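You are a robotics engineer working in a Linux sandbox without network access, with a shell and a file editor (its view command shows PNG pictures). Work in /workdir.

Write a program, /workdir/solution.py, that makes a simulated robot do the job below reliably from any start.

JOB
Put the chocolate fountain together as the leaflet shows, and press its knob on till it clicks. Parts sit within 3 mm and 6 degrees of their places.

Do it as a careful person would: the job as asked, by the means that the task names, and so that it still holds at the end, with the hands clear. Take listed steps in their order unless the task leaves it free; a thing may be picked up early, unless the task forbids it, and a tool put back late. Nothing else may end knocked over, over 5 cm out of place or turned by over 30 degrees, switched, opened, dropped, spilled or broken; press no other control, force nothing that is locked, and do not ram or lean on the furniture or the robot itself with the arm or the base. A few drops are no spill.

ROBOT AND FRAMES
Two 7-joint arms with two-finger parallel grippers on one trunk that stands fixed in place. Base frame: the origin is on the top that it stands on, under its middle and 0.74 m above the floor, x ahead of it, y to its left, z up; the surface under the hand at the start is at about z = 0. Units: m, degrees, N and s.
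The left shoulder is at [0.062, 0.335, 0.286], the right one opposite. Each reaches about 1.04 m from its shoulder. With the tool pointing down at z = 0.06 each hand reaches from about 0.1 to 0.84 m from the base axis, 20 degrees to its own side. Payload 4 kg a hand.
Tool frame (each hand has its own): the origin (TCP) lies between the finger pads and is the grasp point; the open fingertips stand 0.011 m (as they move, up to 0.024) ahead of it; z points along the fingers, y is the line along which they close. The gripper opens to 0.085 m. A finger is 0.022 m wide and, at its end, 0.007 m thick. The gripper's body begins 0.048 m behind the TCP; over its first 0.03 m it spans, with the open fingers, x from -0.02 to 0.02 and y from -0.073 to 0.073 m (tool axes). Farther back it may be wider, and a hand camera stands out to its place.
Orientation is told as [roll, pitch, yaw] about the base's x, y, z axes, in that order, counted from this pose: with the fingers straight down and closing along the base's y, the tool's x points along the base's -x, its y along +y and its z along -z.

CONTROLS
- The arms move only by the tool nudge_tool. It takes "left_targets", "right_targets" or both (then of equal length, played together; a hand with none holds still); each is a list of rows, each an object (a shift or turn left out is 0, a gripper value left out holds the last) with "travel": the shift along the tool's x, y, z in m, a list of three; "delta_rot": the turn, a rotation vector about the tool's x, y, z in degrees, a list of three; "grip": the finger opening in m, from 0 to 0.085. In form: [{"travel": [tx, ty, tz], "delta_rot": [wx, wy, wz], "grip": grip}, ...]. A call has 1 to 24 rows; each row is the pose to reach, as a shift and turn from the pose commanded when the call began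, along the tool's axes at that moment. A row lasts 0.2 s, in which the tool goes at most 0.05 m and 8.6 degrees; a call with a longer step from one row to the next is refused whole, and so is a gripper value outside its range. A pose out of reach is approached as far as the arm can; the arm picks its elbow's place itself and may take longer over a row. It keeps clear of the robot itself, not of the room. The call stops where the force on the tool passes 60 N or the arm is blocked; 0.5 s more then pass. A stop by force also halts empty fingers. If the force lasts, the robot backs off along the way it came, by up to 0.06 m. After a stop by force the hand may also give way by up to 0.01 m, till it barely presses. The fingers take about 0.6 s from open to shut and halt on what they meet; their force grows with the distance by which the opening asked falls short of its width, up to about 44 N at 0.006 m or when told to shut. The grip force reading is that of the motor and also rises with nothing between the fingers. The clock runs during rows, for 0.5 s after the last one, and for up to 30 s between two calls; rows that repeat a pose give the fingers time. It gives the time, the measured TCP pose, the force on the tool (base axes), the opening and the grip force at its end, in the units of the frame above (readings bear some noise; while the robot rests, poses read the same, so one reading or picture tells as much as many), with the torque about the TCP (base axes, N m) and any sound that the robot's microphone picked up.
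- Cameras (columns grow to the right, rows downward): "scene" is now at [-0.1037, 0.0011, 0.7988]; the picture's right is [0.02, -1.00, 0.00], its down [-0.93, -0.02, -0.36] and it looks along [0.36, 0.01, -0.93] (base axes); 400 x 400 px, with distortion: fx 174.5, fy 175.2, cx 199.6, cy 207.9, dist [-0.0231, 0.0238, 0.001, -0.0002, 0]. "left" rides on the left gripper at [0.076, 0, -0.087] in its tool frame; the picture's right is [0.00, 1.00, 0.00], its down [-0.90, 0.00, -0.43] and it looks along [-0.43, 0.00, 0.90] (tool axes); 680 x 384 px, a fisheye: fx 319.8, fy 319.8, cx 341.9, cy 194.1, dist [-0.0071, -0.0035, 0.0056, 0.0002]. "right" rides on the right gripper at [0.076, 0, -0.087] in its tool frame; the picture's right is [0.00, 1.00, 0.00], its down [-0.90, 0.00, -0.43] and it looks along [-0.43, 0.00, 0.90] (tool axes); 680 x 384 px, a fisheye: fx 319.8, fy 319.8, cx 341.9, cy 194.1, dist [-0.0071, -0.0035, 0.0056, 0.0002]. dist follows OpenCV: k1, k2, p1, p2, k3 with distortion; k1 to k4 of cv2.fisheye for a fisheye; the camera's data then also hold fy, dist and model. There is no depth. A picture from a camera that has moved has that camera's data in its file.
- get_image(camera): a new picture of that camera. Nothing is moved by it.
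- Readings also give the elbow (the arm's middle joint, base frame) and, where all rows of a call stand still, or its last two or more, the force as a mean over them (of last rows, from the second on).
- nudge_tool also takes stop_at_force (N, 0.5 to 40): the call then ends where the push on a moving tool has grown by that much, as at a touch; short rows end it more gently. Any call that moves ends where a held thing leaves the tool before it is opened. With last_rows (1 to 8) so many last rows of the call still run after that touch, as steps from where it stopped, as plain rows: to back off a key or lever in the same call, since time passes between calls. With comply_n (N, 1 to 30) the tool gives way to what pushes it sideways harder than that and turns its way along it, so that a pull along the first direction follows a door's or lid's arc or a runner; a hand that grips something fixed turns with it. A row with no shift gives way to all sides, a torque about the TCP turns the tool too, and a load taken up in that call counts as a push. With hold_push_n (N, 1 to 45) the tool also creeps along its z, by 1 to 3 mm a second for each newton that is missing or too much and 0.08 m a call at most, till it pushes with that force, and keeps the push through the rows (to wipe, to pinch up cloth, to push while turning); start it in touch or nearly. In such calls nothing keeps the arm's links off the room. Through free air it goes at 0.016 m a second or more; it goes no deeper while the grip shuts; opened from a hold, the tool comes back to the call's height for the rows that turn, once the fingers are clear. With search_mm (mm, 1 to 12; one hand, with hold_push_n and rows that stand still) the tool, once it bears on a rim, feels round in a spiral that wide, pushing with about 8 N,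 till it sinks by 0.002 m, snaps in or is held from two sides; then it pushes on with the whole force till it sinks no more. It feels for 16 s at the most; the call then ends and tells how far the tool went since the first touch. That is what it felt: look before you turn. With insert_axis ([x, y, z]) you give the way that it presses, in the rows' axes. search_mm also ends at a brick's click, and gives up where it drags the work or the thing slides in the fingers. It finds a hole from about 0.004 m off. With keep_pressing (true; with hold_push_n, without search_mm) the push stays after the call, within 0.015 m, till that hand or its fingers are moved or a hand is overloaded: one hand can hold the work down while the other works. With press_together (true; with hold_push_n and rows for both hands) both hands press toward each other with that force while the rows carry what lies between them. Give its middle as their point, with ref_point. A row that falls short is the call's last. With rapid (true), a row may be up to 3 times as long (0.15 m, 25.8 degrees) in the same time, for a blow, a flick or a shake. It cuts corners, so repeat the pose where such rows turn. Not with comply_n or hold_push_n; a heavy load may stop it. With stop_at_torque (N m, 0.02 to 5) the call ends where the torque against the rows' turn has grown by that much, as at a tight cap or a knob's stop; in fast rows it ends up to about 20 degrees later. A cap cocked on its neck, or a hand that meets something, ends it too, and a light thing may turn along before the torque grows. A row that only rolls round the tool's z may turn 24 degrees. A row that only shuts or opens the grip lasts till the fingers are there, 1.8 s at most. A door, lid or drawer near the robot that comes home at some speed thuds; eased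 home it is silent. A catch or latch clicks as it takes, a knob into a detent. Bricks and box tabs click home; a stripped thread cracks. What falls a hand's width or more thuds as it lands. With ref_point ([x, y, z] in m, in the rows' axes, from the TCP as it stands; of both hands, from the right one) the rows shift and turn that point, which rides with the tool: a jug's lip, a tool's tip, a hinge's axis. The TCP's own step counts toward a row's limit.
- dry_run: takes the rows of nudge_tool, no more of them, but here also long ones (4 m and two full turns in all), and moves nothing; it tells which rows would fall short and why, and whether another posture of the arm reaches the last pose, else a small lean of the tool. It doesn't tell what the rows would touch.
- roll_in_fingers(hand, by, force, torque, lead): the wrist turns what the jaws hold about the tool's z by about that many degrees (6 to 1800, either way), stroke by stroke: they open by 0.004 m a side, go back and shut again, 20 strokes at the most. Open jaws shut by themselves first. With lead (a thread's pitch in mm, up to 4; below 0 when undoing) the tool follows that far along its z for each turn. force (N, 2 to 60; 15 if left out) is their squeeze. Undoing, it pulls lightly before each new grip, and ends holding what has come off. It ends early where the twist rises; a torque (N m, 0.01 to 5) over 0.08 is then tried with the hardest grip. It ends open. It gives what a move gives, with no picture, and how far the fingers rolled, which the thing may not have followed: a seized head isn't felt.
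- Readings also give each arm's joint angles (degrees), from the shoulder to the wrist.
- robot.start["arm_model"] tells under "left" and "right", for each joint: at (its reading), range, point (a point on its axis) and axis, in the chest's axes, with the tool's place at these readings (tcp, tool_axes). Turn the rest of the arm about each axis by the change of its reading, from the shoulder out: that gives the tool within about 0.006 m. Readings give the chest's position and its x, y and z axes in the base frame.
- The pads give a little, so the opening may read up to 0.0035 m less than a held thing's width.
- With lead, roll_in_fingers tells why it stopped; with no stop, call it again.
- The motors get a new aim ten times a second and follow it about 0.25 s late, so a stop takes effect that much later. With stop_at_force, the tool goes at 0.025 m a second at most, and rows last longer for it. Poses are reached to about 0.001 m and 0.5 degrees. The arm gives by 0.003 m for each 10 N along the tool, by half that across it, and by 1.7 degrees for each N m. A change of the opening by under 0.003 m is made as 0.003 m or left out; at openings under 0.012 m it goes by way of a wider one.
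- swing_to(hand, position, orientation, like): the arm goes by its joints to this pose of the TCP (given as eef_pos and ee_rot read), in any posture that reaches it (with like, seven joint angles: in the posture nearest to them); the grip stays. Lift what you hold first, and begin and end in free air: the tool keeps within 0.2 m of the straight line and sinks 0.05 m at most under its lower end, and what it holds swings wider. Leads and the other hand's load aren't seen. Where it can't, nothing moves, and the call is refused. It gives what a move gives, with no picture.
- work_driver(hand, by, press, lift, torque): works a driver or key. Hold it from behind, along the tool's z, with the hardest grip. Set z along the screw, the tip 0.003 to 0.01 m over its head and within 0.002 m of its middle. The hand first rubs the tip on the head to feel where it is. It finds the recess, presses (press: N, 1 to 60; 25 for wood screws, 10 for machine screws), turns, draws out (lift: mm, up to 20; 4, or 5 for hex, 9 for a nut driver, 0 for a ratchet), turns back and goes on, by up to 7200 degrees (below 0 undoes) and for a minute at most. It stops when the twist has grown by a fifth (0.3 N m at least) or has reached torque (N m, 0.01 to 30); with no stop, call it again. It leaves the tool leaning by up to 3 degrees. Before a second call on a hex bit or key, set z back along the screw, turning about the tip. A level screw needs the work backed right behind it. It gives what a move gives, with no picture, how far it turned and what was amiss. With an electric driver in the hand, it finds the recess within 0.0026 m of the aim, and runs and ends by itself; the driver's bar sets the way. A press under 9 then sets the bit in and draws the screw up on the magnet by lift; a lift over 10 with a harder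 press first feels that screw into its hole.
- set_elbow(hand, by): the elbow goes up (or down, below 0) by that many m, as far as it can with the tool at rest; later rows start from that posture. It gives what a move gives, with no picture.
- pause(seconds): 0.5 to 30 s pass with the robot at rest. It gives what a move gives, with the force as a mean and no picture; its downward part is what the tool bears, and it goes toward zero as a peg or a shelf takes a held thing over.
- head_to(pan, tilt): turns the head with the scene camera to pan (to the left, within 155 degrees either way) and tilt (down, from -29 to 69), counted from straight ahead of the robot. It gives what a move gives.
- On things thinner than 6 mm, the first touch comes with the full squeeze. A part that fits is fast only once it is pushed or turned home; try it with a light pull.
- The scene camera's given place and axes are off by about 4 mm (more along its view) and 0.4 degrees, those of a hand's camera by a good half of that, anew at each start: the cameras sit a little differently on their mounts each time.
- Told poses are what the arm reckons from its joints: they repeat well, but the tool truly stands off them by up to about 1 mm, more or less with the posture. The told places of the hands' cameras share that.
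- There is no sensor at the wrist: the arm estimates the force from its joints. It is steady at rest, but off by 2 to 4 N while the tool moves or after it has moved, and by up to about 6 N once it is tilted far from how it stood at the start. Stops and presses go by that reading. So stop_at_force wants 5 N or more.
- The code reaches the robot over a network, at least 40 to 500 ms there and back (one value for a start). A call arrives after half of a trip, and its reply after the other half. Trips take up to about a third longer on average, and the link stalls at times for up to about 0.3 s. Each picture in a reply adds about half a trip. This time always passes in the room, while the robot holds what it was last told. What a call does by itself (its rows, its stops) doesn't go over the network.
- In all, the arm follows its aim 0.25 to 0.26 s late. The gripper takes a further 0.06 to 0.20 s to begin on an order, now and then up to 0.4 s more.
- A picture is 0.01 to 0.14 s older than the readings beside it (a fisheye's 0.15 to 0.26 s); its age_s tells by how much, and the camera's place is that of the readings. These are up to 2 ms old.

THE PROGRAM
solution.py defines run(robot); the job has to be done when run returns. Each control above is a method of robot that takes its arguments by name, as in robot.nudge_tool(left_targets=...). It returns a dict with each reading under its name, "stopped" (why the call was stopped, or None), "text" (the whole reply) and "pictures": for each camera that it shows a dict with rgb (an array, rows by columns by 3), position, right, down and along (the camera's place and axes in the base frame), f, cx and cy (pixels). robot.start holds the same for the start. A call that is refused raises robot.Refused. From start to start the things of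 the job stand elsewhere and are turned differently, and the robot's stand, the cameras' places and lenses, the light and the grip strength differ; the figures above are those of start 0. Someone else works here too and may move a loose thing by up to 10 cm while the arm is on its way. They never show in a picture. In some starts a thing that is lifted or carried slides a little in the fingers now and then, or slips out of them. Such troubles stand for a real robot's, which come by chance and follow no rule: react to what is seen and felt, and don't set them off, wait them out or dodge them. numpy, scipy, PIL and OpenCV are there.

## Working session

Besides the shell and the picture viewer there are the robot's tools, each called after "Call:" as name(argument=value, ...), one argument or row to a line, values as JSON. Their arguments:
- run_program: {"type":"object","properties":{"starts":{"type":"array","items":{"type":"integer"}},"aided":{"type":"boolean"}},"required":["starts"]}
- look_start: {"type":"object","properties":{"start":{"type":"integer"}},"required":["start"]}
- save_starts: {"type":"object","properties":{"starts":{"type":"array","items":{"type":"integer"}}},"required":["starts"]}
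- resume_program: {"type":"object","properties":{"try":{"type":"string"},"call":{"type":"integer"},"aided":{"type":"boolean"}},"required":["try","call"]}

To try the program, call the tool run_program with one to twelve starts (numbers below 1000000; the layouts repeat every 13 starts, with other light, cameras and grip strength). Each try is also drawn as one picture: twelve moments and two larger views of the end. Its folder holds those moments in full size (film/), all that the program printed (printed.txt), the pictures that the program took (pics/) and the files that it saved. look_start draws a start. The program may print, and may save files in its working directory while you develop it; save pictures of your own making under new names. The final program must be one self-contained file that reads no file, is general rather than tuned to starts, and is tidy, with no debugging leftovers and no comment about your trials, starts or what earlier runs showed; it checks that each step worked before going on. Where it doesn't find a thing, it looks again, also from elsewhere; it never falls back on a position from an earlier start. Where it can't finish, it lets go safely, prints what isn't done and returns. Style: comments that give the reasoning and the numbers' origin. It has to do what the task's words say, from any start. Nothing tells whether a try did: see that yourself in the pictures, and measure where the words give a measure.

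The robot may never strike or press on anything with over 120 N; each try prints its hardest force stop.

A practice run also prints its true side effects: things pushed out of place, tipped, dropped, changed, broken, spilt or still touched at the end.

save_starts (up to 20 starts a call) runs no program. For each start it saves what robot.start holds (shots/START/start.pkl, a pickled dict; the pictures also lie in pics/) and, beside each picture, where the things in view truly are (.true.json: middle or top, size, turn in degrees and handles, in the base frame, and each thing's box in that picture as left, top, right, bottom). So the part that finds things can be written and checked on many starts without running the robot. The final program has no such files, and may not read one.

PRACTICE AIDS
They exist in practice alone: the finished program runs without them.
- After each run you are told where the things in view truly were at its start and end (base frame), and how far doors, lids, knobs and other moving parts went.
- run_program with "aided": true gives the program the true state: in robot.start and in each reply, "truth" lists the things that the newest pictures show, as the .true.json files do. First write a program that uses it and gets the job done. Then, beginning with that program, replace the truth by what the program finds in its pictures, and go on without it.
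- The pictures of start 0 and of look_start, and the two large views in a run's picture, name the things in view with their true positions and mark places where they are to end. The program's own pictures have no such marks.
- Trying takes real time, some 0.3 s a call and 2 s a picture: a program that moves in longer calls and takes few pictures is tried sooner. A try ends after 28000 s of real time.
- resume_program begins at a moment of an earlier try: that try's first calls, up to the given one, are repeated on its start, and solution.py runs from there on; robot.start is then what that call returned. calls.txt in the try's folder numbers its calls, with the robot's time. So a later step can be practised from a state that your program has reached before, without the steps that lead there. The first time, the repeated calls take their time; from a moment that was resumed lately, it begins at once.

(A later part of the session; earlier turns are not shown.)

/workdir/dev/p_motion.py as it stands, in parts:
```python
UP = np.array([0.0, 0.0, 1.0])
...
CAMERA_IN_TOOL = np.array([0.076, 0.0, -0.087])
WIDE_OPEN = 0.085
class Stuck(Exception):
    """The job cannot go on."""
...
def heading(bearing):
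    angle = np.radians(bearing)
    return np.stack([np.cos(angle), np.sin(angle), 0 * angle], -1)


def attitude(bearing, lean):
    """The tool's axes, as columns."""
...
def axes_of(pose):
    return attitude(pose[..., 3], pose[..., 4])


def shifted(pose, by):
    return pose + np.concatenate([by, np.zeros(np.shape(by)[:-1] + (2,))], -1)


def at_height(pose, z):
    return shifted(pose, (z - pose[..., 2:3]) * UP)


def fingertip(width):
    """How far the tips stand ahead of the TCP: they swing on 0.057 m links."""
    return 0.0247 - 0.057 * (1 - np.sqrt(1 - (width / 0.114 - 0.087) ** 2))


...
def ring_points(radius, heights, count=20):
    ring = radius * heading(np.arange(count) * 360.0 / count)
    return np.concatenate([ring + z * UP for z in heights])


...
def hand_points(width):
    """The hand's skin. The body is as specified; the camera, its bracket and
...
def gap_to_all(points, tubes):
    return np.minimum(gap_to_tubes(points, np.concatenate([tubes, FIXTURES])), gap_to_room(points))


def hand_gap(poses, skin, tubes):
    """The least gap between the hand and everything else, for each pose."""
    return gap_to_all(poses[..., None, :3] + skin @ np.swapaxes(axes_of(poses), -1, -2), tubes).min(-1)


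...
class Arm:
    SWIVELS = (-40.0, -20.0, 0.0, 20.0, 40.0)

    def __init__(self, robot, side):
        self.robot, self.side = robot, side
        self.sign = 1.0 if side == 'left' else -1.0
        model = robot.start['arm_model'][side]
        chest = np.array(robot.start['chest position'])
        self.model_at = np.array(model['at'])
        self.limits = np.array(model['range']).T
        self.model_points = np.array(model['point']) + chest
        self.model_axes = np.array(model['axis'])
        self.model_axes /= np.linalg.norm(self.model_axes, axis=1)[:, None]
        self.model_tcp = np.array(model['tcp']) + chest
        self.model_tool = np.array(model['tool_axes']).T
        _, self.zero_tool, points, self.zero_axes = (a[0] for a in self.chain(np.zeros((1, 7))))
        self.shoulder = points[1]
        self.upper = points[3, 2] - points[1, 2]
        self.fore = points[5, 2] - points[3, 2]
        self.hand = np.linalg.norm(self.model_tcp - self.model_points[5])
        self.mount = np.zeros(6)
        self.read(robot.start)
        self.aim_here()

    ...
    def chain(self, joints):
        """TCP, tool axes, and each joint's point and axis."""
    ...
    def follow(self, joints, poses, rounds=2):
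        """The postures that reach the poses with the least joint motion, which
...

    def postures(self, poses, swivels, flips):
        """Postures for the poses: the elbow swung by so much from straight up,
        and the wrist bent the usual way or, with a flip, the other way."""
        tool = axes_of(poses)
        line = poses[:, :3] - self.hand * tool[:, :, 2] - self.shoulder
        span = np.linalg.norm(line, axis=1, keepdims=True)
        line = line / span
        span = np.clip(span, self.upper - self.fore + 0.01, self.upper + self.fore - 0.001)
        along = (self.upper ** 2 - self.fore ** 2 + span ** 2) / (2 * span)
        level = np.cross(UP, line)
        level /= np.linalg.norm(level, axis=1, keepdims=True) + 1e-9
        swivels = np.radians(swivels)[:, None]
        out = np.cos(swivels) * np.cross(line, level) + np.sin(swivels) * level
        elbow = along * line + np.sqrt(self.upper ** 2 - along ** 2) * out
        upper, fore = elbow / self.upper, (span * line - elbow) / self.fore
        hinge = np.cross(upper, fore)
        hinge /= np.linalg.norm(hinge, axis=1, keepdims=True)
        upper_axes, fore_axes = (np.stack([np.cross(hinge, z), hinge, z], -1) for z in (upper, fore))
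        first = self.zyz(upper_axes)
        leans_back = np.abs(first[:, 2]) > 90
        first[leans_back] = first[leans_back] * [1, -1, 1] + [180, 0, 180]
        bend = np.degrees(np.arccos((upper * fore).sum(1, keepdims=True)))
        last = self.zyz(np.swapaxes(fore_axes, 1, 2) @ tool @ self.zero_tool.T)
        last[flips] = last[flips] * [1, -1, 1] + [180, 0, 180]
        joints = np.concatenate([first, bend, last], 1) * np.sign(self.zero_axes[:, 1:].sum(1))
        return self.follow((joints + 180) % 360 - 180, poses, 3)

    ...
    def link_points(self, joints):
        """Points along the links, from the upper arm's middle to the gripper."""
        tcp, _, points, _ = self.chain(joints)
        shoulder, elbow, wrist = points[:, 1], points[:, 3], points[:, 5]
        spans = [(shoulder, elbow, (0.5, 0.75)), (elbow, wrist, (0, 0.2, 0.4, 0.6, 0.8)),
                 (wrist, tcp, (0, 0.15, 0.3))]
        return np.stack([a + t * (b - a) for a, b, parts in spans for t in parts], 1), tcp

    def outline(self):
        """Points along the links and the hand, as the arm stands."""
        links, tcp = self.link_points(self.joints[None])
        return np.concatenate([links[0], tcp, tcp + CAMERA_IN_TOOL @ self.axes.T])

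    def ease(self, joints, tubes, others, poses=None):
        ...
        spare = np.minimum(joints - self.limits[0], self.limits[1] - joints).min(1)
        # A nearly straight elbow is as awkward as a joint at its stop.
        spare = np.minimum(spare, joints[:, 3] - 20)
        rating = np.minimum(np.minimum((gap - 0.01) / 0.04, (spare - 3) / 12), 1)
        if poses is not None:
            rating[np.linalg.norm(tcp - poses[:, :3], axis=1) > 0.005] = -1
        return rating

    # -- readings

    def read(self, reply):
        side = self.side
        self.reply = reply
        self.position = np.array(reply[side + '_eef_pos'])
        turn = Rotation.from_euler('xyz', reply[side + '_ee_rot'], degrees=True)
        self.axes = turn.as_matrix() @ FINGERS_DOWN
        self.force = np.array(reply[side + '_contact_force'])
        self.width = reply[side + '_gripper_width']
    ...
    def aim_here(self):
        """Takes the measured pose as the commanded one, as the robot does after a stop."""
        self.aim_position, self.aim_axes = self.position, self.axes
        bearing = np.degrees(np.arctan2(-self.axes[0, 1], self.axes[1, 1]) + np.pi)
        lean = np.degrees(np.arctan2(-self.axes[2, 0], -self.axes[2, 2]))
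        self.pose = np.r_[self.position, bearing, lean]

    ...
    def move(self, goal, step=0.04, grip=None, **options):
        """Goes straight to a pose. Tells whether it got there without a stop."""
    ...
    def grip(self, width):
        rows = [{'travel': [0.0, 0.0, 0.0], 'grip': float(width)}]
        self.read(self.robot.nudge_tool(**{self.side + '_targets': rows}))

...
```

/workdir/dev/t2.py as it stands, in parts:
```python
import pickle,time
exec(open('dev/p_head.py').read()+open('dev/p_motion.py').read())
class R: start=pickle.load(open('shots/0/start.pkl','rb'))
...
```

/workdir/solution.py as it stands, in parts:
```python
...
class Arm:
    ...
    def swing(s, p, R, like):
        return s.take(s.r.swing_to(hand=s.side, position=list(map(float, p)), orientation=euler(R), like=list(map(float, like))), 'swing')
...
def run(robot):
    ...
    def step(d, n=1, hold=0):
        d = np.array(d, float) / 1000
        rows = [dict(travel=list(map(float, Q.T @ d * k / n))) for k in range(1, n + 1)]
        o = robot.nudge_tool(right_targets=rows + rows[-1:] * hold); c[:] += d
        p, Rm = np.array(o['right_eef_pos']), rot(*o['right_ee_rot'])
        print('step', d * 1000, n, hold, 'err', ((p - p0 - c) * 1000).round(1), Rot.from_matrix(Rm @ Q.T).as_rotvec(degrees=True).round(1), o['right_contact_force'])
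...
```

```bash
cd /workdir; python3 - <<'EOF'
import pickle,numpy as np
for k in range(13):
    s=pickle.load(open(f'shots/{k}/start.pkl','rb')); print(k,s['left_eef_pos'],np.round(s['left_joint angles']).astype(int),s['right_eef_pos'],np.round(s['right_joint angles']).astype(int))
s=open('dev/p_motion.py').read()
s=s.replace('''    def postures(self, poses, swivels, flips):
        """Postures for the poses: the elbow swung by so much from straight up,
        and the wrist bent the usual way or, with a flip, the other way."""''','''    def postures(self, poses, swivels):
        """Postures for the poses, the elbow swung by so much from straight up."""''')
s=s.replace('''        last[flips] = last[flips] * [1, -1, 1] + [180, 0, 180]\n''','')
s=s.replace("SWIVELS = (-40.0, -20.0, 0.0, 20.0, 40.0)","SWIVELS = (-45.0, -30.0, -15.0, 0.0, 15.0, 30.0, 45.0)")
open('dev/p_motion.py','w').write(s)
EOF
cat > dev/p_parts.py <<'EOF'


# ---------------------------------------------------------------------------
# The parts. All are bodies of revolution and go on the way up that they stand.
# Sizes are in mm, heights over the part's own foot, read off close pictures.
# ---------------------------------------------------------------------------

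@dataclass(eq=False)
class Part:
    name: str
    body: list              # upright tubes (outer radius, top, inner radius) that enclose it
    edges: list             # circles (radius, height) that show as edges
    width: float = 0.0      # its width where it is gripped
    low: float = 0.0        # how far down the fingers reach on it
    at: np.ndarray = None   # where its foot is (m), once it has been found

    def __post_init__(self):
        self.body, self.edges = np.array(self.body) / 1000, np.array(self.edges) / 1000
        self.width, self.low = self.width / 1000, self.low / 1000
        self.radius, self.height, _ = self.body.max(0)
        self.opening = max(self.width + 0.016, 0.04)

    def tubes(self):
        return np.array([[*self.at[:2], outer, self.at[2] + top, inner] for outer, top, inner in self.body])

    def grasp(self, foot, bearing, lean):
        """The hand's pose when it holds the part with its foot there. The axis
        crosses the pads 11.5 mm behind their tips, and the pads' lower corners
        (11 mm off their middle line) come down to `low`."""
        bearing, lean = np.broadcast_arrays(bearing, float(lean))
        angle = np.radians(np.abs(lean))[..., None]
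        crossing = foot + (self.low + 0.011 * np.sin(angle) + 0.0115 * np.cos(angle)) * UP
        tcp = crossing - (fingertip(self.width) - 0.0115) * attitude(bearing, lean)[..., 2]
        return np.concatenate([tcp, bearing[..., None], lean[..., None]], -1)


def fountain_parts():
    tiers = [Part(name, [(radius, 15, 0), (20.5, 36, 0)], [(radius, 0), (crease, 13), (20.5, 36), (16.4, 35.5)], 41, 20)
             for name, radius, crease in (('large tier', 60, 45), ('middle tier', 48, 37.8), ('small tier', 36, 30.5))]
    spacers = [Part('spacer', [(20.5, 22, 0)], [(20.5, 22), (17.0, 22)], 41, 7) for _ in range(3)]
    return [Part('base', [(76, 67, 0), (70, 80, 57), (12, 112, 0)], [(66, 80), (60, 80), (68.5, 70), (11.3, 94.5)]),
            Part('basin', [(88, 32, 64), (64, 4, 0), (21, 32, 0)], [(88, 29), (85, 31), (65, 4), (21, 32), (16.8, 30.7)], 42, 8),
            *tiers,
            Part('crown', [(28.5, 28, 0)], [(28.2, 28), (25.3, 28), (16, 15)], 56.4, 12),
            Part('seal', [(22, 10, 0)], [(22, 10), (12.4, 10)], 44, 1.5),
            *spacers,
            Part('column', [(16, 170, 0)], [(16, 170), (13.3, 170)], 32, 145),
            Part('auger', [(11, 190, 0)], [(4, 190)], 8, 167),
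            Part('knob', [(11, 24, 0)], [(11, 21), (9, 24)], 22, 6)]


@dataclass
class Step:
    part: str
    seat: float     # the part's foot over the base's foot when it is on (m)
    leans: tuple    # leans of the hand that suit, the best first


# The leaflet's order. To take a ring far down the column, the hand has to lean
# so far that its camera passes beside the column.
STEPS = [Step('seal', 0.070, (-25, -15, -35, 0)),
         Step('basin', 0.080, (-25, -35, -15, 0)),
         Step('auger', 0.094, (0, -15, -30)),
         Step('column', 0.094, (0, -15, -30)),
         Step('spacer', 0.112, (-56, -60)),
         Step('large tier', 0.120, (-56, -50)),
         Step('spacer', 0.156, (-50, -56)),
         Step('middle tier', 0.164, (-40, -50, -56)),
         Step('spacer', 0.200, (-40, -50, -56)),
         Step('small tier', 0.208, (-40, -30, -50)),
         Step('crown', 0.244, (-40, -30, -50)),
         Step('knob', 0.276, (-25, -35, -15, 0))]
EOF
cat > dev/p_plan.py <<'EOF'


# ---------------------------------------------------------------------------
# Planning: which hand takes a part, from which side, and in which posture
# ---------------------------------------------------------------------------

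ENTRY, LOOK, PICK, LIFT, ACROSS, GATE, HOVER, SEAT = range(8)


@dataclass
class Route:
    """One way to bring a part to the fountain."""
    arm: Arm
    part: Part
    joints: np.ndarray      # the posture to begin in
    poses: np.ndarray       # from ENTRY to SEAT
    merit: float


def between(poses, length=0.03, turn=6.0):
    """Fills in straight legs between the poses along the first axis."""
    path = [poses[:1]]
    for start, goal in zip(poses[:-1], poses[1:]):
        way = goal - start
        count = max(np.linalg.norm(way[..., :3], axis=-1).max() / length, np.abs(way[..., 3:]).max() / turn)
        path.append(np.linspace(start, goal, 1 + int(np.ceil(count)))[1:])
    return np.concatenate(path)


class Planner:
    BEARINGS = np.arange(0.0, 360.0, 10.0)

    def __init__(self, arms, parts):
        self.arms, self.parts = arms, parts
        self.stack = parts[:1]

    def loose(self):
        return [part for part in self.parts if part not in self.stack and part.at is not None]

    def tubes(self, without=None):
        found = [part.tubes() for part in self.parts if part.at is not None and part is not without]
        return np.concatenate(found + [np.zeros((0, 5))])

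    def other(self, arm):
        return self.arms[arm is self.arms[0]]

    def waypoints(self, part, seat, lean, take, put):
        """The poses from ENTRY to SEAT, for bearings at which to take the part
        and to put it on."""
        clear = max(other.at[2] + other.height for other in self.loose()) + 0.025
        over = max(other.at[2] + other.height for other in self.stack) + 0.02
        pick = part.grasp(part.at, take, lean)
        seat = part.grasp(self.stack[0].at + seat * UP, put, lean)
        hold = pick[..., 2:3] - part.at[2]
        # From 8 cm back along the fingers the part shows in the picture's middle.
        look = shifted(pick, -0.08 * axes_of(pick)[..., 2])
        entry = at_height(look, np.maximum(look[..., 2:3], max(clear, 0.15) + 0.03))
        hover = at_height(seat, over + hold)
        # From the gate the camera sees the fountain's top past the part's far edge.
        gate = shifted(hover, -(part.radius + 0.03) * heading(put))
        lift = at_height(pick, clear + hold)
        return np.stack([entry, look, pick, lift, at_height(gate, max(clear, over) + hold), gate, hover, seat])

    def routes(self, arm, part, seat, lean):
        """All routes with one hand and lean that the hand and the arm have room for."""
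        things, skin = self.tubes(without=part), hand_points(part.opening)
        poses = self.waypoints(part, seat, lean, self.BEARINGS, self.BEARINGS)
        gaps, usable = [], []
        for legs in (poses[:LIFT], poses[ACROSS:]):
            reach = np.linalg.norm(legs[..., :3] - arm.hand * axes_of(legs)[..., 2] - arm.shoulder, axis=-1)
            near = (reach.min(0) > 0.25) & (reach.max(0) < 0.72)
            gaps.append(np.zeros(len(near)))
            gaps[-1][near] = np.min([hand_gap(pose[near], skin, things) for pose in between(legs[1:], 0.04)], 0)
            usable.append(np.flatnonzero(gaps[-1] > 0.003))
        take, put, swivel = (a.ravel() for a in np.meshgrid(*usable, Arm.SWIVELS))
        turn = (self.BEARINGS[put] - self.BEARINGS[take] + 180) % 360 - 180
        take, put, swivel, turn = (a[np.abs(turn) <= 110] for a in (take, put, swivel, turn))
        if not len(take):
            return []
        poses = self.waypoints(part, seat, lean, self.BEARINGS[take], self.BEARINGS[take] + turn)
        first = arm.postures(poses[ENTRY], swivel)
        ease = arm.ease_along(first, between(poses, 0.04, 8.0), things, self.other(arm).parked_outline)
        # Room for the arm and the hand counts most (up to 12 mm round the hand),
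        # then little turning with the part and little swinging before.
        merit = (np.sqrt(ease.clip(0)) + (np.minimum(gaps[0][take], 0.012) + np.minimum(gaps[1][put], 0.012)) / 0.012
                 - np.abs(turn) / 600 - np.abs(first - arm.joints).max(1) / 600)
        return [Route(arm, part, first[k], poses[:, k], merit[k]) for k in np.flatnonzero(ease > 0)]

    def carry_is_clear(self, route):
        """Whether the hand and the part in it pass everything on the way across."""
        part, pick = route.part, route.poses[PICK]
        load = (ring_points(part.radius, [0.0]) + part.at - pick[:3]) @ axes_of(pick)
        skin = np.concatenate([hand_points(part.width), load])
        return hand_gap(between(route.poses[LIFT:SEAT]), skin, self.tubes(without=part)).min() > 0.012

    def choose(self, step):
        """The best route for a step, or None."""
        routes = []
        for rank, lean in enumerate(step.leans):
            for part in (part for part in self.loose() if part.name == step.part):
                for arm in self.arms:
                    for route in self.routes(arm, part, step.seat, lean):
                        # A hand that reaches across the fountain is the second choice.
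                        route.merit -= 0.15 * rank + 0.3 * (arm.sign * part.at[1] < 0)
                        routes.append(route)
        routes.sort(key=lambda route: -route.merit)
        return next((route for route in routes[:300] if self.carry_is_clear(route)), None)

    def swing_is_clear(self, arm, start, goal):
        """A swing turns all joints evenly; the hand gets 2 cm of room on it."""
        path = np.linspace(start, goal, 2 + int(np.abs(goal - start).max() / 4))
        things = self.tubes()
        tcp, tool, _, _ = arm.chain(path)
        points = tcp[:, None] + hand_points(WIDE_OPEN)[::4] @ np.swapaxes(tool, 1, 2)
        return (gap_to_all(points, things).min() > 0.02 and points[..., 2].min() > 0.06
                and arm.ease(path[1:], things, self.other(arm).outline(self.other(arm).joints)).min() > 0)
EOF
python3 - <<'EOF'
s=open('dev/p_motion.py').read()
s=s.replace('''    def outline(self):
        """Points along the links and the hand, as the arm stands."""
        links, tcp = self.link_points(self.joints[None])
        return np.concatenate([links[0], tcp, tcp + CAMERA_IN_TOOL @ self.axes.T])
''','''    def outline(self, joints):
        """Points along the links and the hand, for one posture."""
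        links, tcp = self.link_points(joints[None])
        return np.concatenate([links[0], (links[0, -1] + tcp) / 2, tcp])
''')
s=s.replace('''    # -- readings
''','''    def ease_along(self, joints, path, tubes, others):
        """The worst rating on each of many paths (along the first axis)."""
        joints, ease = joints.copy(), np.ones(len(joints))
        for poses in path:
            alive = ease > 0
            if alive.any():
                joints[alive] = self.follow(joints[alive], poses[alive])
                ease[alive] = np.minimum(ease[alive], self.ease(joints[alive], tubes, others, poses[alive]))
        return ease

    # -- readings
''')
s=s.replace('''        self.mount = np.zeros(6)
''','''        # Parked, the hand hangs over the table's own side, 0.1 m over the tallest part.
        self.park = np.array([0.24, 0.42 * self.sign, 0.30, 180 + 70 * self.sign, 0.0])
        self.parked = self.postures(self.park[None], np.zeros(1))[0]
        self.parked_outline = self.outline(self.parked)
        self.mount = np.zeros(6)
''')
open('dev/p_motion.py','w').write(s)
EOF
cat > dev/t3.py <<'EOF'
import pickle,time,sys
exec(''.join(open('dev/p_%s.py'%k).read() for k in ('head','motion','parts','plan')))
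np.set_printoptions(suppress=True,linewidth=200,precision=3)
class R: start=pickle.load(open('shots/0/start.pkl','rb'))
arms=[Arm(R,'left'),Arm(R,'right')]; parts=fountain_parts()
base=(float(sys.argv[1]),float(sys.argv[2])) if len(sys.argv)>2 else (.2,.01)
XY=[base,(.235,.352),(.283,-.188),(.295,-.318),(.227,-.39),(.155,-.353),(.155,.197),(.155,-.153),(.155,-.219),(.155,-.285),(.23,.197),(.305,.197),(.21,-.288)]
for p,xy in zip(parts,XY): p.at=np.array([*xy,0.01 if p.name!='base' else 0])
pl=Planner(arms,parts)
for a in arms: a.joints=a.parked; print(a.parked.round(), a.ease(a.parked[None],pl.tubes(),pl.other(a).parked_outline))
last=None
for st in STEPS:
    t=time.time(); r=pl.choose(st)
    if r is None: print(st,'NONE'); p=[p for p in pl.loose() if p.name==st.part][0]
    else:
        p=r.part; a=r.arm
        if last not in (None,a): print('   park clear',pl.swing_is_clear(last,last.joints,last.parked)); last.joints=last.parked
        print(st.part,p.at[:2],a.side,'%.1fs merit %.2f'%(time.time()-t,r.merit),r.poses[PICK][3:],r.poses[SEAT][3],r.joints.round(),'swing',pl.swing_is_clear(a,a.joints,r.joints),end=' ')
        q=r.joints[None]
        for pose in between(np.r_[r.poses,r.poses[[HOVER,GATE,ACROSS]]]): q=a.follow(q,pose[None])
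        a.joints=q[0]; print(q[0].round()); last=a
    p.at=parts[0].at+st.seat*UP; pl.stack.append(p)
EOF
python3 dev/t3.py
```

```text
0 [0.3736, 0.0488, 0.3172] [ 24  18 -25  86   8  79 131] [0.3794, -0.3892, 0.363] [102 -35  70  96  33  96 148]
1 [0.376, 0.0122, 0.3022] [ 50  20   8  84  -3  77 138] [0.2998, -0.3477, 0.2989] [-101  -30  -58  114  -26   84 -131]
2 [0.3756, -0.005, 0.3122] [ 48  21   3  79  -1  80 134] [0.3529, -0.295, 0.3687] [110 -31  65  99  28  95 133]
3 [0.3756, -0.0183, 0.2792] [ 46  23  -2  82   1  75 132] [0.3382, -0.3119, 0.3707] [ 93 -23  62 101  20  90 147]
4 [0.376, 0.0111, 0.3241] [ 32  21 -20  79   7  82 128] [0.387, -0.3817, 0.3665] [104 -34  72  94  32  96 149]
5 [0.375, -0.0303, 0.2472] [ 48  26   0  84   0  70 131] [0.344, -0.4203, 0.3526] [ -20   -2   -2  100    0   82 -162]
6 [0.3755, 0.0197, 0.2962] [ 41  19  -5  85   2  76 134] [0.3424, -0.3073, 0.3777] [ 99 -25  63  99  22  93 143]
7 [0.3758, -0.0106, 0.2698] [ 34  24 -19  84   8  73 126] [0.3155, -0.3345, 0.294] [-101  -30  -63  113  -26   82 -135]
8 [0.3745, -0.0353, 0.2812] [ 51  25   3  79  -1  76 132] [0.305, -0.3446, 0.3081] [-101  -30  -58  112  -26   85 -132]
9 [0.3764, 0.0174, 0.2748] [ 49  20   6  88  -2  72 138] [0.3701, -0.398, 0.3192] [102 -42  67 104  38  94 141]
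10 [0.3748, 0.0345, 0.3435] [ 49  16   8  80  -2  84 139] [0.3495, -0.2992, 0.3702] [109 -32  63  99  28  95 133]
11 [0.3761, -0.0118, 0.35] [ 46  21  -1  72   0  87 132] [0.4004, -0.3677, 0.3397] [104 -25  84  97  25  86 157]
12 [0.3737, 0.0416, 0.3335] [ 39  16  -5  83   2  81 136] [0.3571, -0.2899, 0.3774] [110 -29  66  97  26  95 136]
[-26. -14.   1. 120.   0.  74. 137.] [1.]
[-25. -14.   1. 120.   0.  74. 136.] [1.]
seal [0.155 0.197] right 5.6s merit 1.76 [ 50. -15.] 110.0 [ 65.  26. -31.  90.  27.  59. -55.] swing True [-13.   7. -67. 117.  -8.  52.  62.]
   park clear True
basin [0.235 0.352] left 5.5s merit 2.03 [230. -25.] 120.0 [-28.   8.   0. 115.  -9.  81. 162.] swing True [ 49.  49. -38.  55.  19. 108. 160.]
auger [0.305 0.197] left 12.6s merit 2.90 [230.   0.] 230.0 [ 29.  -2.   1. 113.   0.  68. 102.] swing True [ 44.   3. -17.  83.   1.  94.  69.]
column [0.23  0.197] left 20.1s merit 2.70 [210.   0.] 210.0 [-16. -13. -42. 123.  -9.  66. 128.] swing True [  7.  16. -74.  68.  16. 106.  74.]
   park clear True
spacer [ 0.155 -0.219] right 6.0s merit 1.56 [130. -56.] 120.0 [-66.  52. -63. 125.   3.  69. 125.] swing True [-47.  36. -88. 119. -25.  53.  97.]
large tier [ 0.283 -0.188] right 2.3s merit 1.95 [120. -56.] 120.0 [-37.  40. -23. 111. -24.  75. 148.] swing True [-29.  12. -40. 116. -45.  81. 126.]
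spacer [ 0.155 -0.153] right 5.0s merit 2.46 [150. -50.] 120.0 [-38.  50. -65. 120.   3.  66. 119.] swing True [-48.  29. -88. 117. -25.  57.  95.]
middle tier [ 0.295 -0.318] right 4.4s merit 2.35 [130. -40.] 110.0 [-62.  50. -64. 103.  13.  80. 122.] swing True [ -80.   16. -111.  117.  -27.   64.   90.]
spacer [ 0.155 -0.285] right 3.4s merit 1.44 [220. -40.] 120.0 [ 12.  28. -31. 118.  11.  78. 168.] swing True [  1.   2. -23. 113. -41.  74. 111.]
small tier [ 0.227 -0.39 ] right 4.5s merit 2.48 [170. -40.] 110.0 [-52.  50. -64. 104.  26.  93. 144.] swing True [ -79.   15. -111.  117.  -29.   63.   90.]
crown [ 0.155 -0.353] right 3.2s merit 2.71 [160. -40.] 120.0 [-64.  46. -71. 119.  21.  83. 135.] swing True [-50.  19. -89. 112. -24.  63.  92.]
knob [ 0.21  -0.288] right 6.6s merit 2.48 [160. -35.] 120.0 [-51.  45. -71. 115.  19.  78. 127.] swing True [-46.  16. -91. 110. -20.  63.  85.]
```

```bash
cd /workdir; python3 - <<'EOF'
s=open('dev/p_plan.py').read()
s=s.replace('''        take, put, swivel, turn = (a[np.abs(turn) <= 110] for a in (take, put, swivel, turn))
        if not len(take):
            return []
''','''        tried = np.flatnonzero(np.abs(turn) <= 110)
        if not len(tried):
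            return []
        # Where there is much choice, a sample of it does.
        tried = np.random.default_rng(0).permutation(tried)[:1000]
        take, put, swivel, turn = (a[tried] for a in (take, put, swivel, turn))
''')
a=s.index('    def choose(self'); b=s.index('    def swing_is_clear')
s=s[:a]+'''    def choose(self, step):
        """The best route for a step, or None. A later lean, and a hand that has
        to reach across the fountain, are second choices."""
        choices = [(0.15 * rank + 0.3 * (arm.sign * part.at[1] < 0), arm, part, lean)
                   for rank, lean in enumerate(step.leans) for arm in self.arms
                   for part in self.loose() if part.name == step.part]
        best = None
        for penalty, arm, part, lean in sorted(choices, key=lambda choice: choice[0]):
            if best and best.merit > 2.6 - penalty:
                break
            routes = sorted(self.routes(arm, part, step.seat, lean), key=lambda route: -route.merit)
            route = next((route for route in routes[:30] if self.carry_is_clear(route)), None)
            if route:
                route.merit -= penalty
                best = route if not best or route.merit > best.merit else best
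        return best

'''+s[b:]
open('dev/p_plan.py','w').write(s)
EOF
cat > dev/p_truth.py <<'EOF'


import pickle
np.set_printoptions(suppress=True, linewidth=200, precision=4)
TRUE = {'base': 'chocolate fountain base', 'seal': 'orange seal ring', 'basin': 'fountain basin', 'auger': 'auger', 'column': 'fountain column',
        'spacer': 'spacer ring', 'large tier': 'large tier', 'middle tier': 'middle tier', 'small tier': 'small tier', 'crown': 'fountain crown', 'knob': 'auger knob'}
def things(reply):
    t = reply.get('truth') or []
    return t['things'] if isinstance(t, dict) else t
def log(arm, tag):
    extra = [l for l in arm.reply['text'].split('\n') if not l.startswith(('left', 'right', 'chest', 'head', 't:', 'truth', 'stops so far'))]
    print('  ', arm.side[0], tag, 't%.0f' % arm.reply['t'], (arm.position * 1000).round(1), 'F', arm.force, 'w', arm.width, arm.squeeze, 'J', arm.joints.round().astype(int), (arm.stopped or '')[:40], [e[:200] for e in extra] or '')
COUNT = [0]
class Eyes:
    def __init__(s, robot, parts):
        s.robot, s.parts = robot, parts
    def snap(s, arm, tag):
        o = s.robot.get_image(camera=arm.side); d = dict(o['pictures'][arm.side])
        d.update(tcp=arm.position.copy(), Rt=arm.axes.copy(), w=arm.width, side=arm.side, truth=things(o), pose=arm.pose.copy())
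        pickle.dump(d, open('shot_%03d_%s.pkl' % (COUNT[0], tag.replace(' ', '')), 'wb')); COUNT[0] += 1
        s.truth = things(o)
    def true(s, part, near=None):
        c = [x for x in s.truth if x['name'] == TRUE[part.name]]
        if not c: return None, None
        if near is not None: c.sort(key=lambda x: np.linalg.norm(np.array(x['centre']) - near))
        h = 0.112 if part.name == 'base' else part.height
        return np.array(c[0]['centre']) - h / 2 * UP, c[0].get('tilt')
    def survey(s, arm, k):
        s.snap(arm, 'survey%d' % k)
        for part in s.parts:
            if part.name == 'spacer':
                c = sorted([x['centre'] for x in s.truth if x['name'] == 'spacer ring'], key=lambda c: c[1])
                if len(c) == 3: part.at = np.array(c[[p for p in s.parts if p.name == 'spacer'].index(part)]) - 0.011 * UP
            elif s.true(part)[0] is not None: part.at = s.true(part)[0]
    def locate(s, arm, part, tag):
        s.snap(arm, part.name + '_' + tag)
        return s.true(part, part.at)[0]
EOF
cat > dev/p_job0.py <<'EOF'


SURVEY = np.array([[0.25, 0.30, 0.25, 215, -20], [0.26, 0.24, 0.25, 270, -25], [0.28, 0.17, 0.25, 320, -20], [0.23, 0.08, 0.25, 270, -20]], float)

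class Job:
    def __init__(self, robot):
        self.robot = robot
        self.arms = [Arm(robot, 'left'), Arm(robot, 'right')]
        self.parts = fountain_parts()
        self.plan = Planner(self.arms, self.parts)
        self.eyes = Eyes(robot, self.parts)

    def travel(self, arm, pose, joints):
        clear = self.plan.swing_is_clear(arm, arm.joints, joints)
        if not clear: print('   SWING NOT CLEAR', arm.joints, joints)
        ok = arm.swing(pose, joints)
        if not ok or np.abs(arm.joints - joints).max() > 10: log(arm, 'swing %s %s' % (ok, joints.round()))

    def park(self, arm):
        if np.linalg.norm(arm.position - arm.park[:3]) > 0.01:
            self.travel(arm, arm.park, arm.parked)

    def survey(self):
        for arm in self.arms:
            arm.move(np.r_[0.27, arm.pose[1], 0.30, arm.pose[3:]])
        for arm in self.arms:
            poses = SURVEY * [1, arm.sign, 1, arm.sign, 1]
            self.travel(arm, poses[0], arm.postures(poses[:1], np.zeros(1))[0])
            for k, pose in enumerate(poses):
                arm.move(pose); self.eyes.survey(arm, k)
            log(arm, 'surveyed')
            self.park(arm)

    def fetch(self, step):
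        for attempt in range(5):
            route = self.plan.choose(step)
            if not route: raise Stuck('no route')
            arm, part, poses = route.arm, route.part, route.poses
            print(step.part, arm.side, 'merit %.2f' % route.merit, poses[PICK], poses[SEAT][3])
            self.park(self.plan.other(arm))
            self.travel(arm, poses[ENTRY], route.joints)
            arm.move(poses[LOOK], grip=part.opening)
            at = self.eyes.locate(arm, part, 'look')
            if np.linalg.norm(at - part.at) > 0.004:
                print('   MOVED', part.at, at); arm.move(poses[ENTRY]); part.at = self.eyes.locate(arm, part, 'again'); continue
            arm.move(shifted(poses[PICK], -0.02 * axes_of(poses[PICK])[:, 2]))
            if not arm.move(poses[PICK], step=0.005, stop_at_force=10): log(arm, 'pick')
            at = self.eyes.locate(arm, part, 'at')
            if np.linalg.norm(at - part.at) > 0.004:
                print('   MOVED late', part.at, at); arm.move(poses[LOOK]); arm.move(poses[ENTRY]); part.at = self.eyes.locate(arm, part, 'again'); continue
            arm.grip(part.width - 0.003 if part.name == 'seal' else 0); log(arm, 'grip'); w = arm.width
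            ok = arm.move(shifted(poses[PICK], 0.03 * UP), step=0.02)
            at = self.eyes.locate(arm, part, 'lifted'); print('   lifted', at - part.at, self.eyes.true(part, part.at)[1])
            ok = ok and arm.move(poses[LIFT]) and arm.move(poses[ACROSS]) and arm.move(poses[GATE])
            if not ok or abs(arm.width - w) > 0.002:
                log(arm, 'LOST'); self.eyes.snap(arm, 'lost'); print('   now', self.eyes.true(part, part.at))
                arm.move(at_height(arm.pose, poses[LIFT][2])); arm.move(poses[LIFT]); arm.move(poses[ENTRY], grip=0.085)
                part.at = self.eyes.locate(arm, part, 'again'); print('   now', self.eyes.true(part, part.at)); continue
            return route
        raise Stuck('cannot fetch')

    def put_on(self, route, step):
        arm, part, poses = route.arm, route.part, route.poses
        base = self.parts[0]
        self.eyes.snap(arm, part.name + '_gate')
        at = self.eyes.true(base)[0]
        held, tilt = self.eyes.true(part, arm.position)
        nominal = arm.pose[:3] - (poses[PICK][:3] - part.at)
        print('   gate: held off', (held - nominal) * 1000, tilt, 'base', at)
        if at is not None: 
            poses[ACROSS:, :2] += (at - base.at)[:2]; base.at = at
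        off = held - nominal
        poses[HOVER:, :3] -= np.where(np.abs(off) > 0.0015, off, 0)
        arm.move(poses[HOVER]); arm.move(shifted(poses[HOVER], -0.012 * UP))
        self.eyes.snap(arm, part.name + '_hover')
        ok = arm.move(shifted(poses[SEAT], -0.015 * UP), step=0.004, stop_at_force=8)
        short = arm.position[2] - poses[SEAT][2]
        log(arm, 'down: short %.1f' % (short * 1000))
        if short > 0.012 or part.name == 'knob':
            self.eyes.snap(arm, part.name + '_jam'); print('   jam', self.eyes.true(part, arm.position))
            axis = (-UP @ arm.aim_axes).tolist()
            arm.read(self.robot.nudge_tool(**{arm.side + '_targets': [{'travel': [0, 0, 0]}] * 3}, hold_push_n=25 if part.name == 'knob' else 8, search_mm=4, insert_axis=axis)); arm.aim_here()
            log(arm, 'search')
            if part.name != 'knob':
                arm.move(at_height(arm.pose, poses[SEAT][2] - 0.015), step=0.004, stop_at_force=8)
                log(arm, 'down2: short %.1f' % ((arm.position[2] - poses[SEAT][2]) * 1000))
        arm.grip(part.opening)
        arm.move(at_height(arm.pose, poses[HOVER][2])); 
        self.eyes.snap(arm, part.name + '_on')
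        at, tilt = self.eyes.true(part, base.at + step.seat * UP)
        print('   on', (at - base.at) * 1000 if at is not None else None, tilt)
        arm.move(poses[GATE]); self.eyes.snap(arm, part.name + '_after'); arm.move(poses[ACROSS])
        part.at = base.at + step.seat * UP; self.plan.stack.append(part)

    def do(self):
        self.survey()
        for step in STEPS:
            self.put_on(self.fetch(step), step)
        for arm in self.arms: self.park(arm)


def run(robot):
    try:
        Job(robot).do()
    except Stuck as why:
        print('Not done:', why)
EOF
cat > dev/build.sh <<'EOF'
#!/bin/bash
cd /workdir; : > solution.py; for k in "$@"; do cat dev/p_$k.py >> solution.py; done; python3 -m py_compile solution.py && wc -l solution.py
EOF
chmod +x dev/build.sh; dev/build.sh head motion parts plan truth job0
cat > dev/t5.py <<'EOF'
import pickle,time,sys
exec(open('solution.py').read())
for k in range(13):
    class R: start=pickle.load(open(f'shots/{k}/start.pkl','rb'))
    j=Job(R); pl=j.plan
    for a in j.arms:
        q=a.joints[None]
        for p in between(np.array([a.pose,np.r_[0.27, a.pose[1], 0.30, a.pose[3:]]])): q=a.follow(q,p[None])
        a.joints=q[0]
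    for a in j.arms:
        poses = SURVEY * [1, a.sign, 1, a.sign, 1]; q=a.postures(poses[:1],np.zeros(1))
        print(k,a.side,a.joints.round(),q.round(),pl.swing_is_clear(a,a.joints,q[0]),a.ease_along(q,between(poses)[:,None],pl.tubes(),pl.other(a).outline(pl.other(a).joints)))
        a.joints=a.parked
EOF
python3 dev/t5.py; python3 dev/t3.py | cut -c1-70
```

```text
672 solution.py
0 left [ 28.   9. -29. 100.   4.  73. 122.] [[ -6.   2.   1. 120. -10.  76. 155.]] True [0.5904]
0 right [ 83. -40.  51. 119.  30.  89. 140.] [[ -6.   2.   1. 120. -10.  76. 155.]] True [0.5913]
1 left [ 60.  11.   5.  96.  -1.  73. 125.] [[ -6.   1.   1. 120. -10.  76. 155.]] True [0.5896]
1 right [ -95.  -32.  -50.  117.  -24.   85. -129.] [[ -6.   1.   1. 120. -10.  76. 155.]] True [0.5875]
2 left [ 57.  13.  -1.  93.   0.  74. 122.] [[ -6.   2.   1. 120. -10.  76. 155.]] True [0.588]
2 right [ 99. -35.  50. 120.  26.  85. 123.] [[ -6.   2.   1. 120. -10.  76. 155.]] True [0.588]
3 left [ 55.  14.  -5.  91.   1.  75. 120.] [[ -6.   2.   1. 120. -10.  76. 155.]] True [0.5923]
3 right [ 84. -29.  48. 120.  21.  81. 137.] [[ -6.   2.   1. 120. -10.  76. 155.]] True [0.5913]
4 left [ 38.  12. -23.  95.   5.  74. 118.] [[ -6.   2.   1. 120. -10.  76. 155.]] True [0.59]
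4 right [ 83. -39.  51. 119.  29.  88. 140.] [[ -6.   2.   1. 120. -10.  76. 155.]] True [0.5916]
5 left [ 57.  16.  -3.  89.   1.  75. 120.] [[ -6.   1.   1. 120. -10.  76. 155.]] False [0.5931]
5 right [ -22.  -10.    1.  117.    0.   73. -157.] [[ -6.   1.   1. 120. -10.  76. 155.]] True [0.5936]
6 left [ 49.  10.  -8.  96.   2.  73. 123.] [[ -6.   2.   1. 120. -10.  76. 155.]] True [0.5934]
6 right [ 89. -31.  49. 120.  23.  82. 133.] [[ -6.   2.   1. 120. -10.  76. 155.]] True [0.5927]
7 left [ 41.  15. -23.  92.   6.  74. 116.] [[ -6.   2.   1. 120. -10.  76. 155.]] True [0.5921]
7 right [ -91.  -32.  -50.  117.  -24.   85. -132.] [[ -6.   2.   1. 120. -10.  76. 155.]] True [0.5921]
8 left [ 61.  16.   1.  89.  -0.  75. 120.] [[ -6.   1.   1. 120. -10.  76. 155.]] False [0.5902]
8 right [ -95.  -32.  -50.  117.  -24.   85. -128.] [[ -6.   1.   1. 120. -10.  76. 155.]] True [0.5895]
9 left [ 58.  10.   3.  96.  -0.  73. 125.] [[ -6.   2.   1. 120. -10.  76. 155.]] True [0.5942]
9 right [ 86. -44.  50. 119.  32.  93. 136.] [[ -6.   2.   1. 120. -10.  76. 155.]] True [0.5921]
10 left [ 58.   8.   4.  99.  -1.  73. 126.] [[ -6.   1.   1. 120. -10.  76. 155.]] True [0.5917]
10 right [ 98. -35.  50. 120.  26.  85. 123.] [[ -6.   1.   1. 120. -10.  76. 155.]] True [0.5921]
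11 left [ 55.  14.  -4.  92.   1.  74. 121.] [[ -6.   2.   1. 120. -10.  76. 155.]] True [0.5915]
11 right [ 73. -31.  50. 120.  23.  82. 149.] [[ -6.   2.   1. 120. -10.  76. 155.]] True [0.5895]
12 left [ 46.   8.  -9.  99.   1.  73. 125.] [[ -6.   1.   1. 120. -10.  76. 155.]] True [0.5938]
12 right [ 98. -33.  50. 120.  25.  84. 124.] [[ -6.   2.   1. 120. -10.  76. 155.]] True [0.5921]
[-26. -14.   1. 120.   0.  74. 137.] [1.]
[-25. -14.   1. 120.   0.  74. 136.] [1.]
seal [0.155 0.197] right 4.9s merit 1.76 [ 50. -15.] 110.0 [ 65.  26. 
   park clear True
basin [0.235 0.352] left 3.9s merit 2.03 [230. -25.] 120.0 [-28.   8. 
auger [0.305 0.197] left 1.3s merit 2.90 [230.   0.] 230.0 [ 29.  -2. 
column [0.23  0.197] left 1.8s merit 2.70 [210.   0.] 210.0 [-16. -13.
   park clear True
spacer [ 0.155 -0.219] right 8.3s merit 1.56 [130. -56.] 120.0 [-66.  
large tier [ 0.283 -0.188] right 2.2s merit 1.95 [120. -56.] 120.0 [-3
spacer [ 0.155 -0.153] right 1.2s merit 2.46 [150. -50.] 120.0 [-38.  
middle tier [ 0.295 -0.318] right 3.5s merit 2.30 [130. -40.] 110.0 [-
spacer [ 0.155 -0.285] right 5.1s merit 1.47 [220. -40.] 120.0 [ 12.  
small tier [ 0.227 -0.39 ] right 1.5s merit 2.39 [160. -30.] 120.0 [-5
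crown [ 0.155 -0.353] right 0.9s merit 2.71 [160. -40.] 120.0 [-64.  4
knob [ 0.21  -0.288] right 1.5s merit 2.47 [150. -35.] 120.0 [-58.  45
```

```bash
cd /workdir; sed -i 's/arm.move(np.r_\[0.27, arm.pose\[1\], 0.30, arm.pose\[3:\]\])/arm.move(np.r_[0.27, arm.sign * max(arm.sign * arm.pose[1], 0.15), 0.30, arm.pose[3:]])/' dev/p_job0.py; dev/build.sh head motion parts plan truth job0
```

```text
672 solution.py
```

Call:
run_program(
  starts=[1],
  aided=true,
)

```text
start 1: the program ran to its end; ended at 561 s after 322 calls; force stops 0; side effects: none; picture: runs/006_start1/film.png
truly, at the start (base frame, m): chocolate fountain base middle [0.204, -0.008, 0.056], turned -105.0 degrees; orange seal ring middle [0.155, 0.197, 0.015], turned -90.0 degrees; fountain basin middle [0.235, 0.352, 0.026], turned -90.0 degrees; auger middle [0.305, 0.197, 0.105], turned -90.0 degrees; fountain column middle [0.23, 0.197, 0.095], turned -90.0 degrees; spacer ring middle [0.155, -0.153, 0.021], turned -90.0 degrees; large tier middle [0.283, -0.188, 0.028], turned -90.0 degrees; spacer ring middle [0.155, -0.219, 0.021], turned -90.0 degrees; middle tier middle [0.295, -0.318, 0.028], turned -90.0 degrees; spacer ring middle [0.155, -0.285, 0.021], turned -90.0 degrees; small tier middle [0.227, -0.39, 0.028], turned -90.0 degrees; fountain crown middle [0.155, -0.353, 0.024], turned -90.0 degrees; auger knob middle [0.21, -0.288, 0.022], turned -90.0 degrees; leaflet middle [0.526, 0.029, 0.133], turned -86.0 degrees; tiers board middle [0.235, -0.278, 0.005], turned -90.0 degrees; checked napkin middle [0.498, -0.354, 0.022], its own corners [[0.587, -0.296, 0.001], [0.525, -0.405, 0.001], [0.519, -0.43, 0.001], [0.391, -0.235, 0.001]], 26%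 lying open
truly, at the end (base frame, m): chocolate fountain base middle [0.204, -0.009, 0.056], turned -105.0 degrees; fountain basin middle [0.203, -0.009, 0.096], turned -90.0 degrees; auger middle [0.203, -0.013, 0.189], turned -92.0 degrees; fountain column middle [0.203, -0.011, 0.18], turned -92.0 degrees; spacer ring middle [0.203, -0.011, 0.169], turned -128.0 degrees; large tier middle [0.203, -0.01, 0.14], turned -102.0 degrees; spacer ring middle [0.203, -0.009, 0.123], turned -113.0 degrees; middle tier middle [0.203, -0.012, 0.186], turned -135.0 degrees; spacer ring middle [0.203, -0.022, 0.266], turned 178.0 degrees; small tier middle [0.237, 0.127, 0.018], turned -52.0 degrees; fountain crown middle [0.175, 0.108, 0.023], turned 40.0 degrees; auger knob middle [0.201, -0.014, 0.299], turned -139.0 degrees; basin board middle [0.235, 0.302, 0.018], turned -90.0 degrees; tiers board middle [0.235, -0.278, 0.005], turned -90.0 degrees; yellow t-shirt middle [0.513, 0.391, 0.032], its own corners (two of the hem, then the upper outer ends) [[0.434, 0.387, 0.001], [0.506, 0.395, 0.001], [0.562, 0.293, 0.001], [0.458, 0.468, 0.001]], the middle of its top edge [0.597, 0.369, 0.005], 21% lying open; checked napkin middle [0.498, -0.354, 0.022], its own corners [[0.587, -0.296, 0.001], [0.525, -0.405, 0.001], [0.519, -0.43, 0.001], [0.391, -0.235, 0.001]], 26% lying open
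[ 0.3  0.  10.2] w 0.04 28.0 J [-55 -11 -72 122 -53  75 116]  ['the right tool went since the first touch: [-0.0003, 0.0014, -0.0002]']
   r down2: short 61.7 t457 [201.9 -18.1 314. ] F [-1.7  0.3  3.1] w 0.04 27.5 J [-54 -12 -70 122 -54  75 115] stopped in row 2 (right hand): the force ["stopped in row 2 (right hand): the force on the tool changed by as much as was asked; the commanded pose now lies on the row's line, as far along as the tool got"]
   on [ -2.  -5. 269.] 2
crown right merit 2.68 [  0.16    -0.3548   0.0442 160.     -40.    ] 120.0
   r grip t474 [ 159.9 -355.2   44.3] F [-1.5  0.7  0.7] w 0.0555 27.9 J [-48  53 -42 133  31  52 137]  
   lifted [0.    0.001 0.029] 0
   gate: held off [ 3.0807  3.4402 -0.    ] 1 base [ 0.204 -0.008  0.   ]
   r down: short 48.5 t486 [204.2 -14.9 326.7] F [-0.2  0.3  2. ] w 0.0533 22.0 J [-41   8 -77 115 -36  64 101] stopped in row 2 (right hand): the force ["stopped in row 2 (right hand): the force on the tool changed by as much as was asked; the commanded pose now lies on the row's line, as far along as the tool got"]
   jam (array([ 0.2  , -0.013,  0.301]), 20)
   r search t503 [207.4 -13.9 320.7] F [-3.4  5.  10.5] w 0.0529 26.3 J [-37  10 -75 115 -34  62 100]  ['the right tool went since the first touch: [0.0033, 0.0016, -0.0055]']
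   r down2: short 42.2 t505 [207.8 -13.1 320.4] F [-0.1 -0.2  1.6] w 0.0522 23.8 J [-37  11 -75 115 -34  62 100] stopped in row 2 (right hand): the force ["stopped in row 2 (right hand): the force on the tool changed by as much as was asked; the commanded pose now lies on the row's line, as far along as the tool got"]
   on [-171.  137.   10.] 75
knob right merit 2.44 [  0.2173  -0.2893   0.0423 170.     -35.    ] 120.0
   r grip t521 [ 217.5 -289.5   42.6] F [-0.4  0.4  0.1] w 0.0211 28.1 J [-36  59 -56 127  36  57 121]  
   lifted [0.    0.001 0.031] 0
   gate: held off [4.0813 5.6217 2.    ] 0 base [ 0.204 -0.009  0.   ]
   r down: short 11.1 t532 [204.7 -20.3 317.4] F [0.6 1.9 3.1] w 0.0211 28.0 J [-45  14 -91 115 -23  58  86] stopped in row 4 (right hand): the force ["stopped in row 4 (right hand): the force on the tool changed by as much as was asked; the commanded pose now lies on the row's line, as far along as the tool got"]
   jam (array([ 0.202, -0.014,  0.287]), 0)
   r search t549 [203.9 -20.5 316.8] F [-0.1  1.  10.4] w 0.0211 27.7 J [-46  14 -92 115 -24  57  86]  ['the right tool went since the first touch: [-0.0005, 0.0004, -0.0004]']
   on [ -3.  -5. 287.] 2
```

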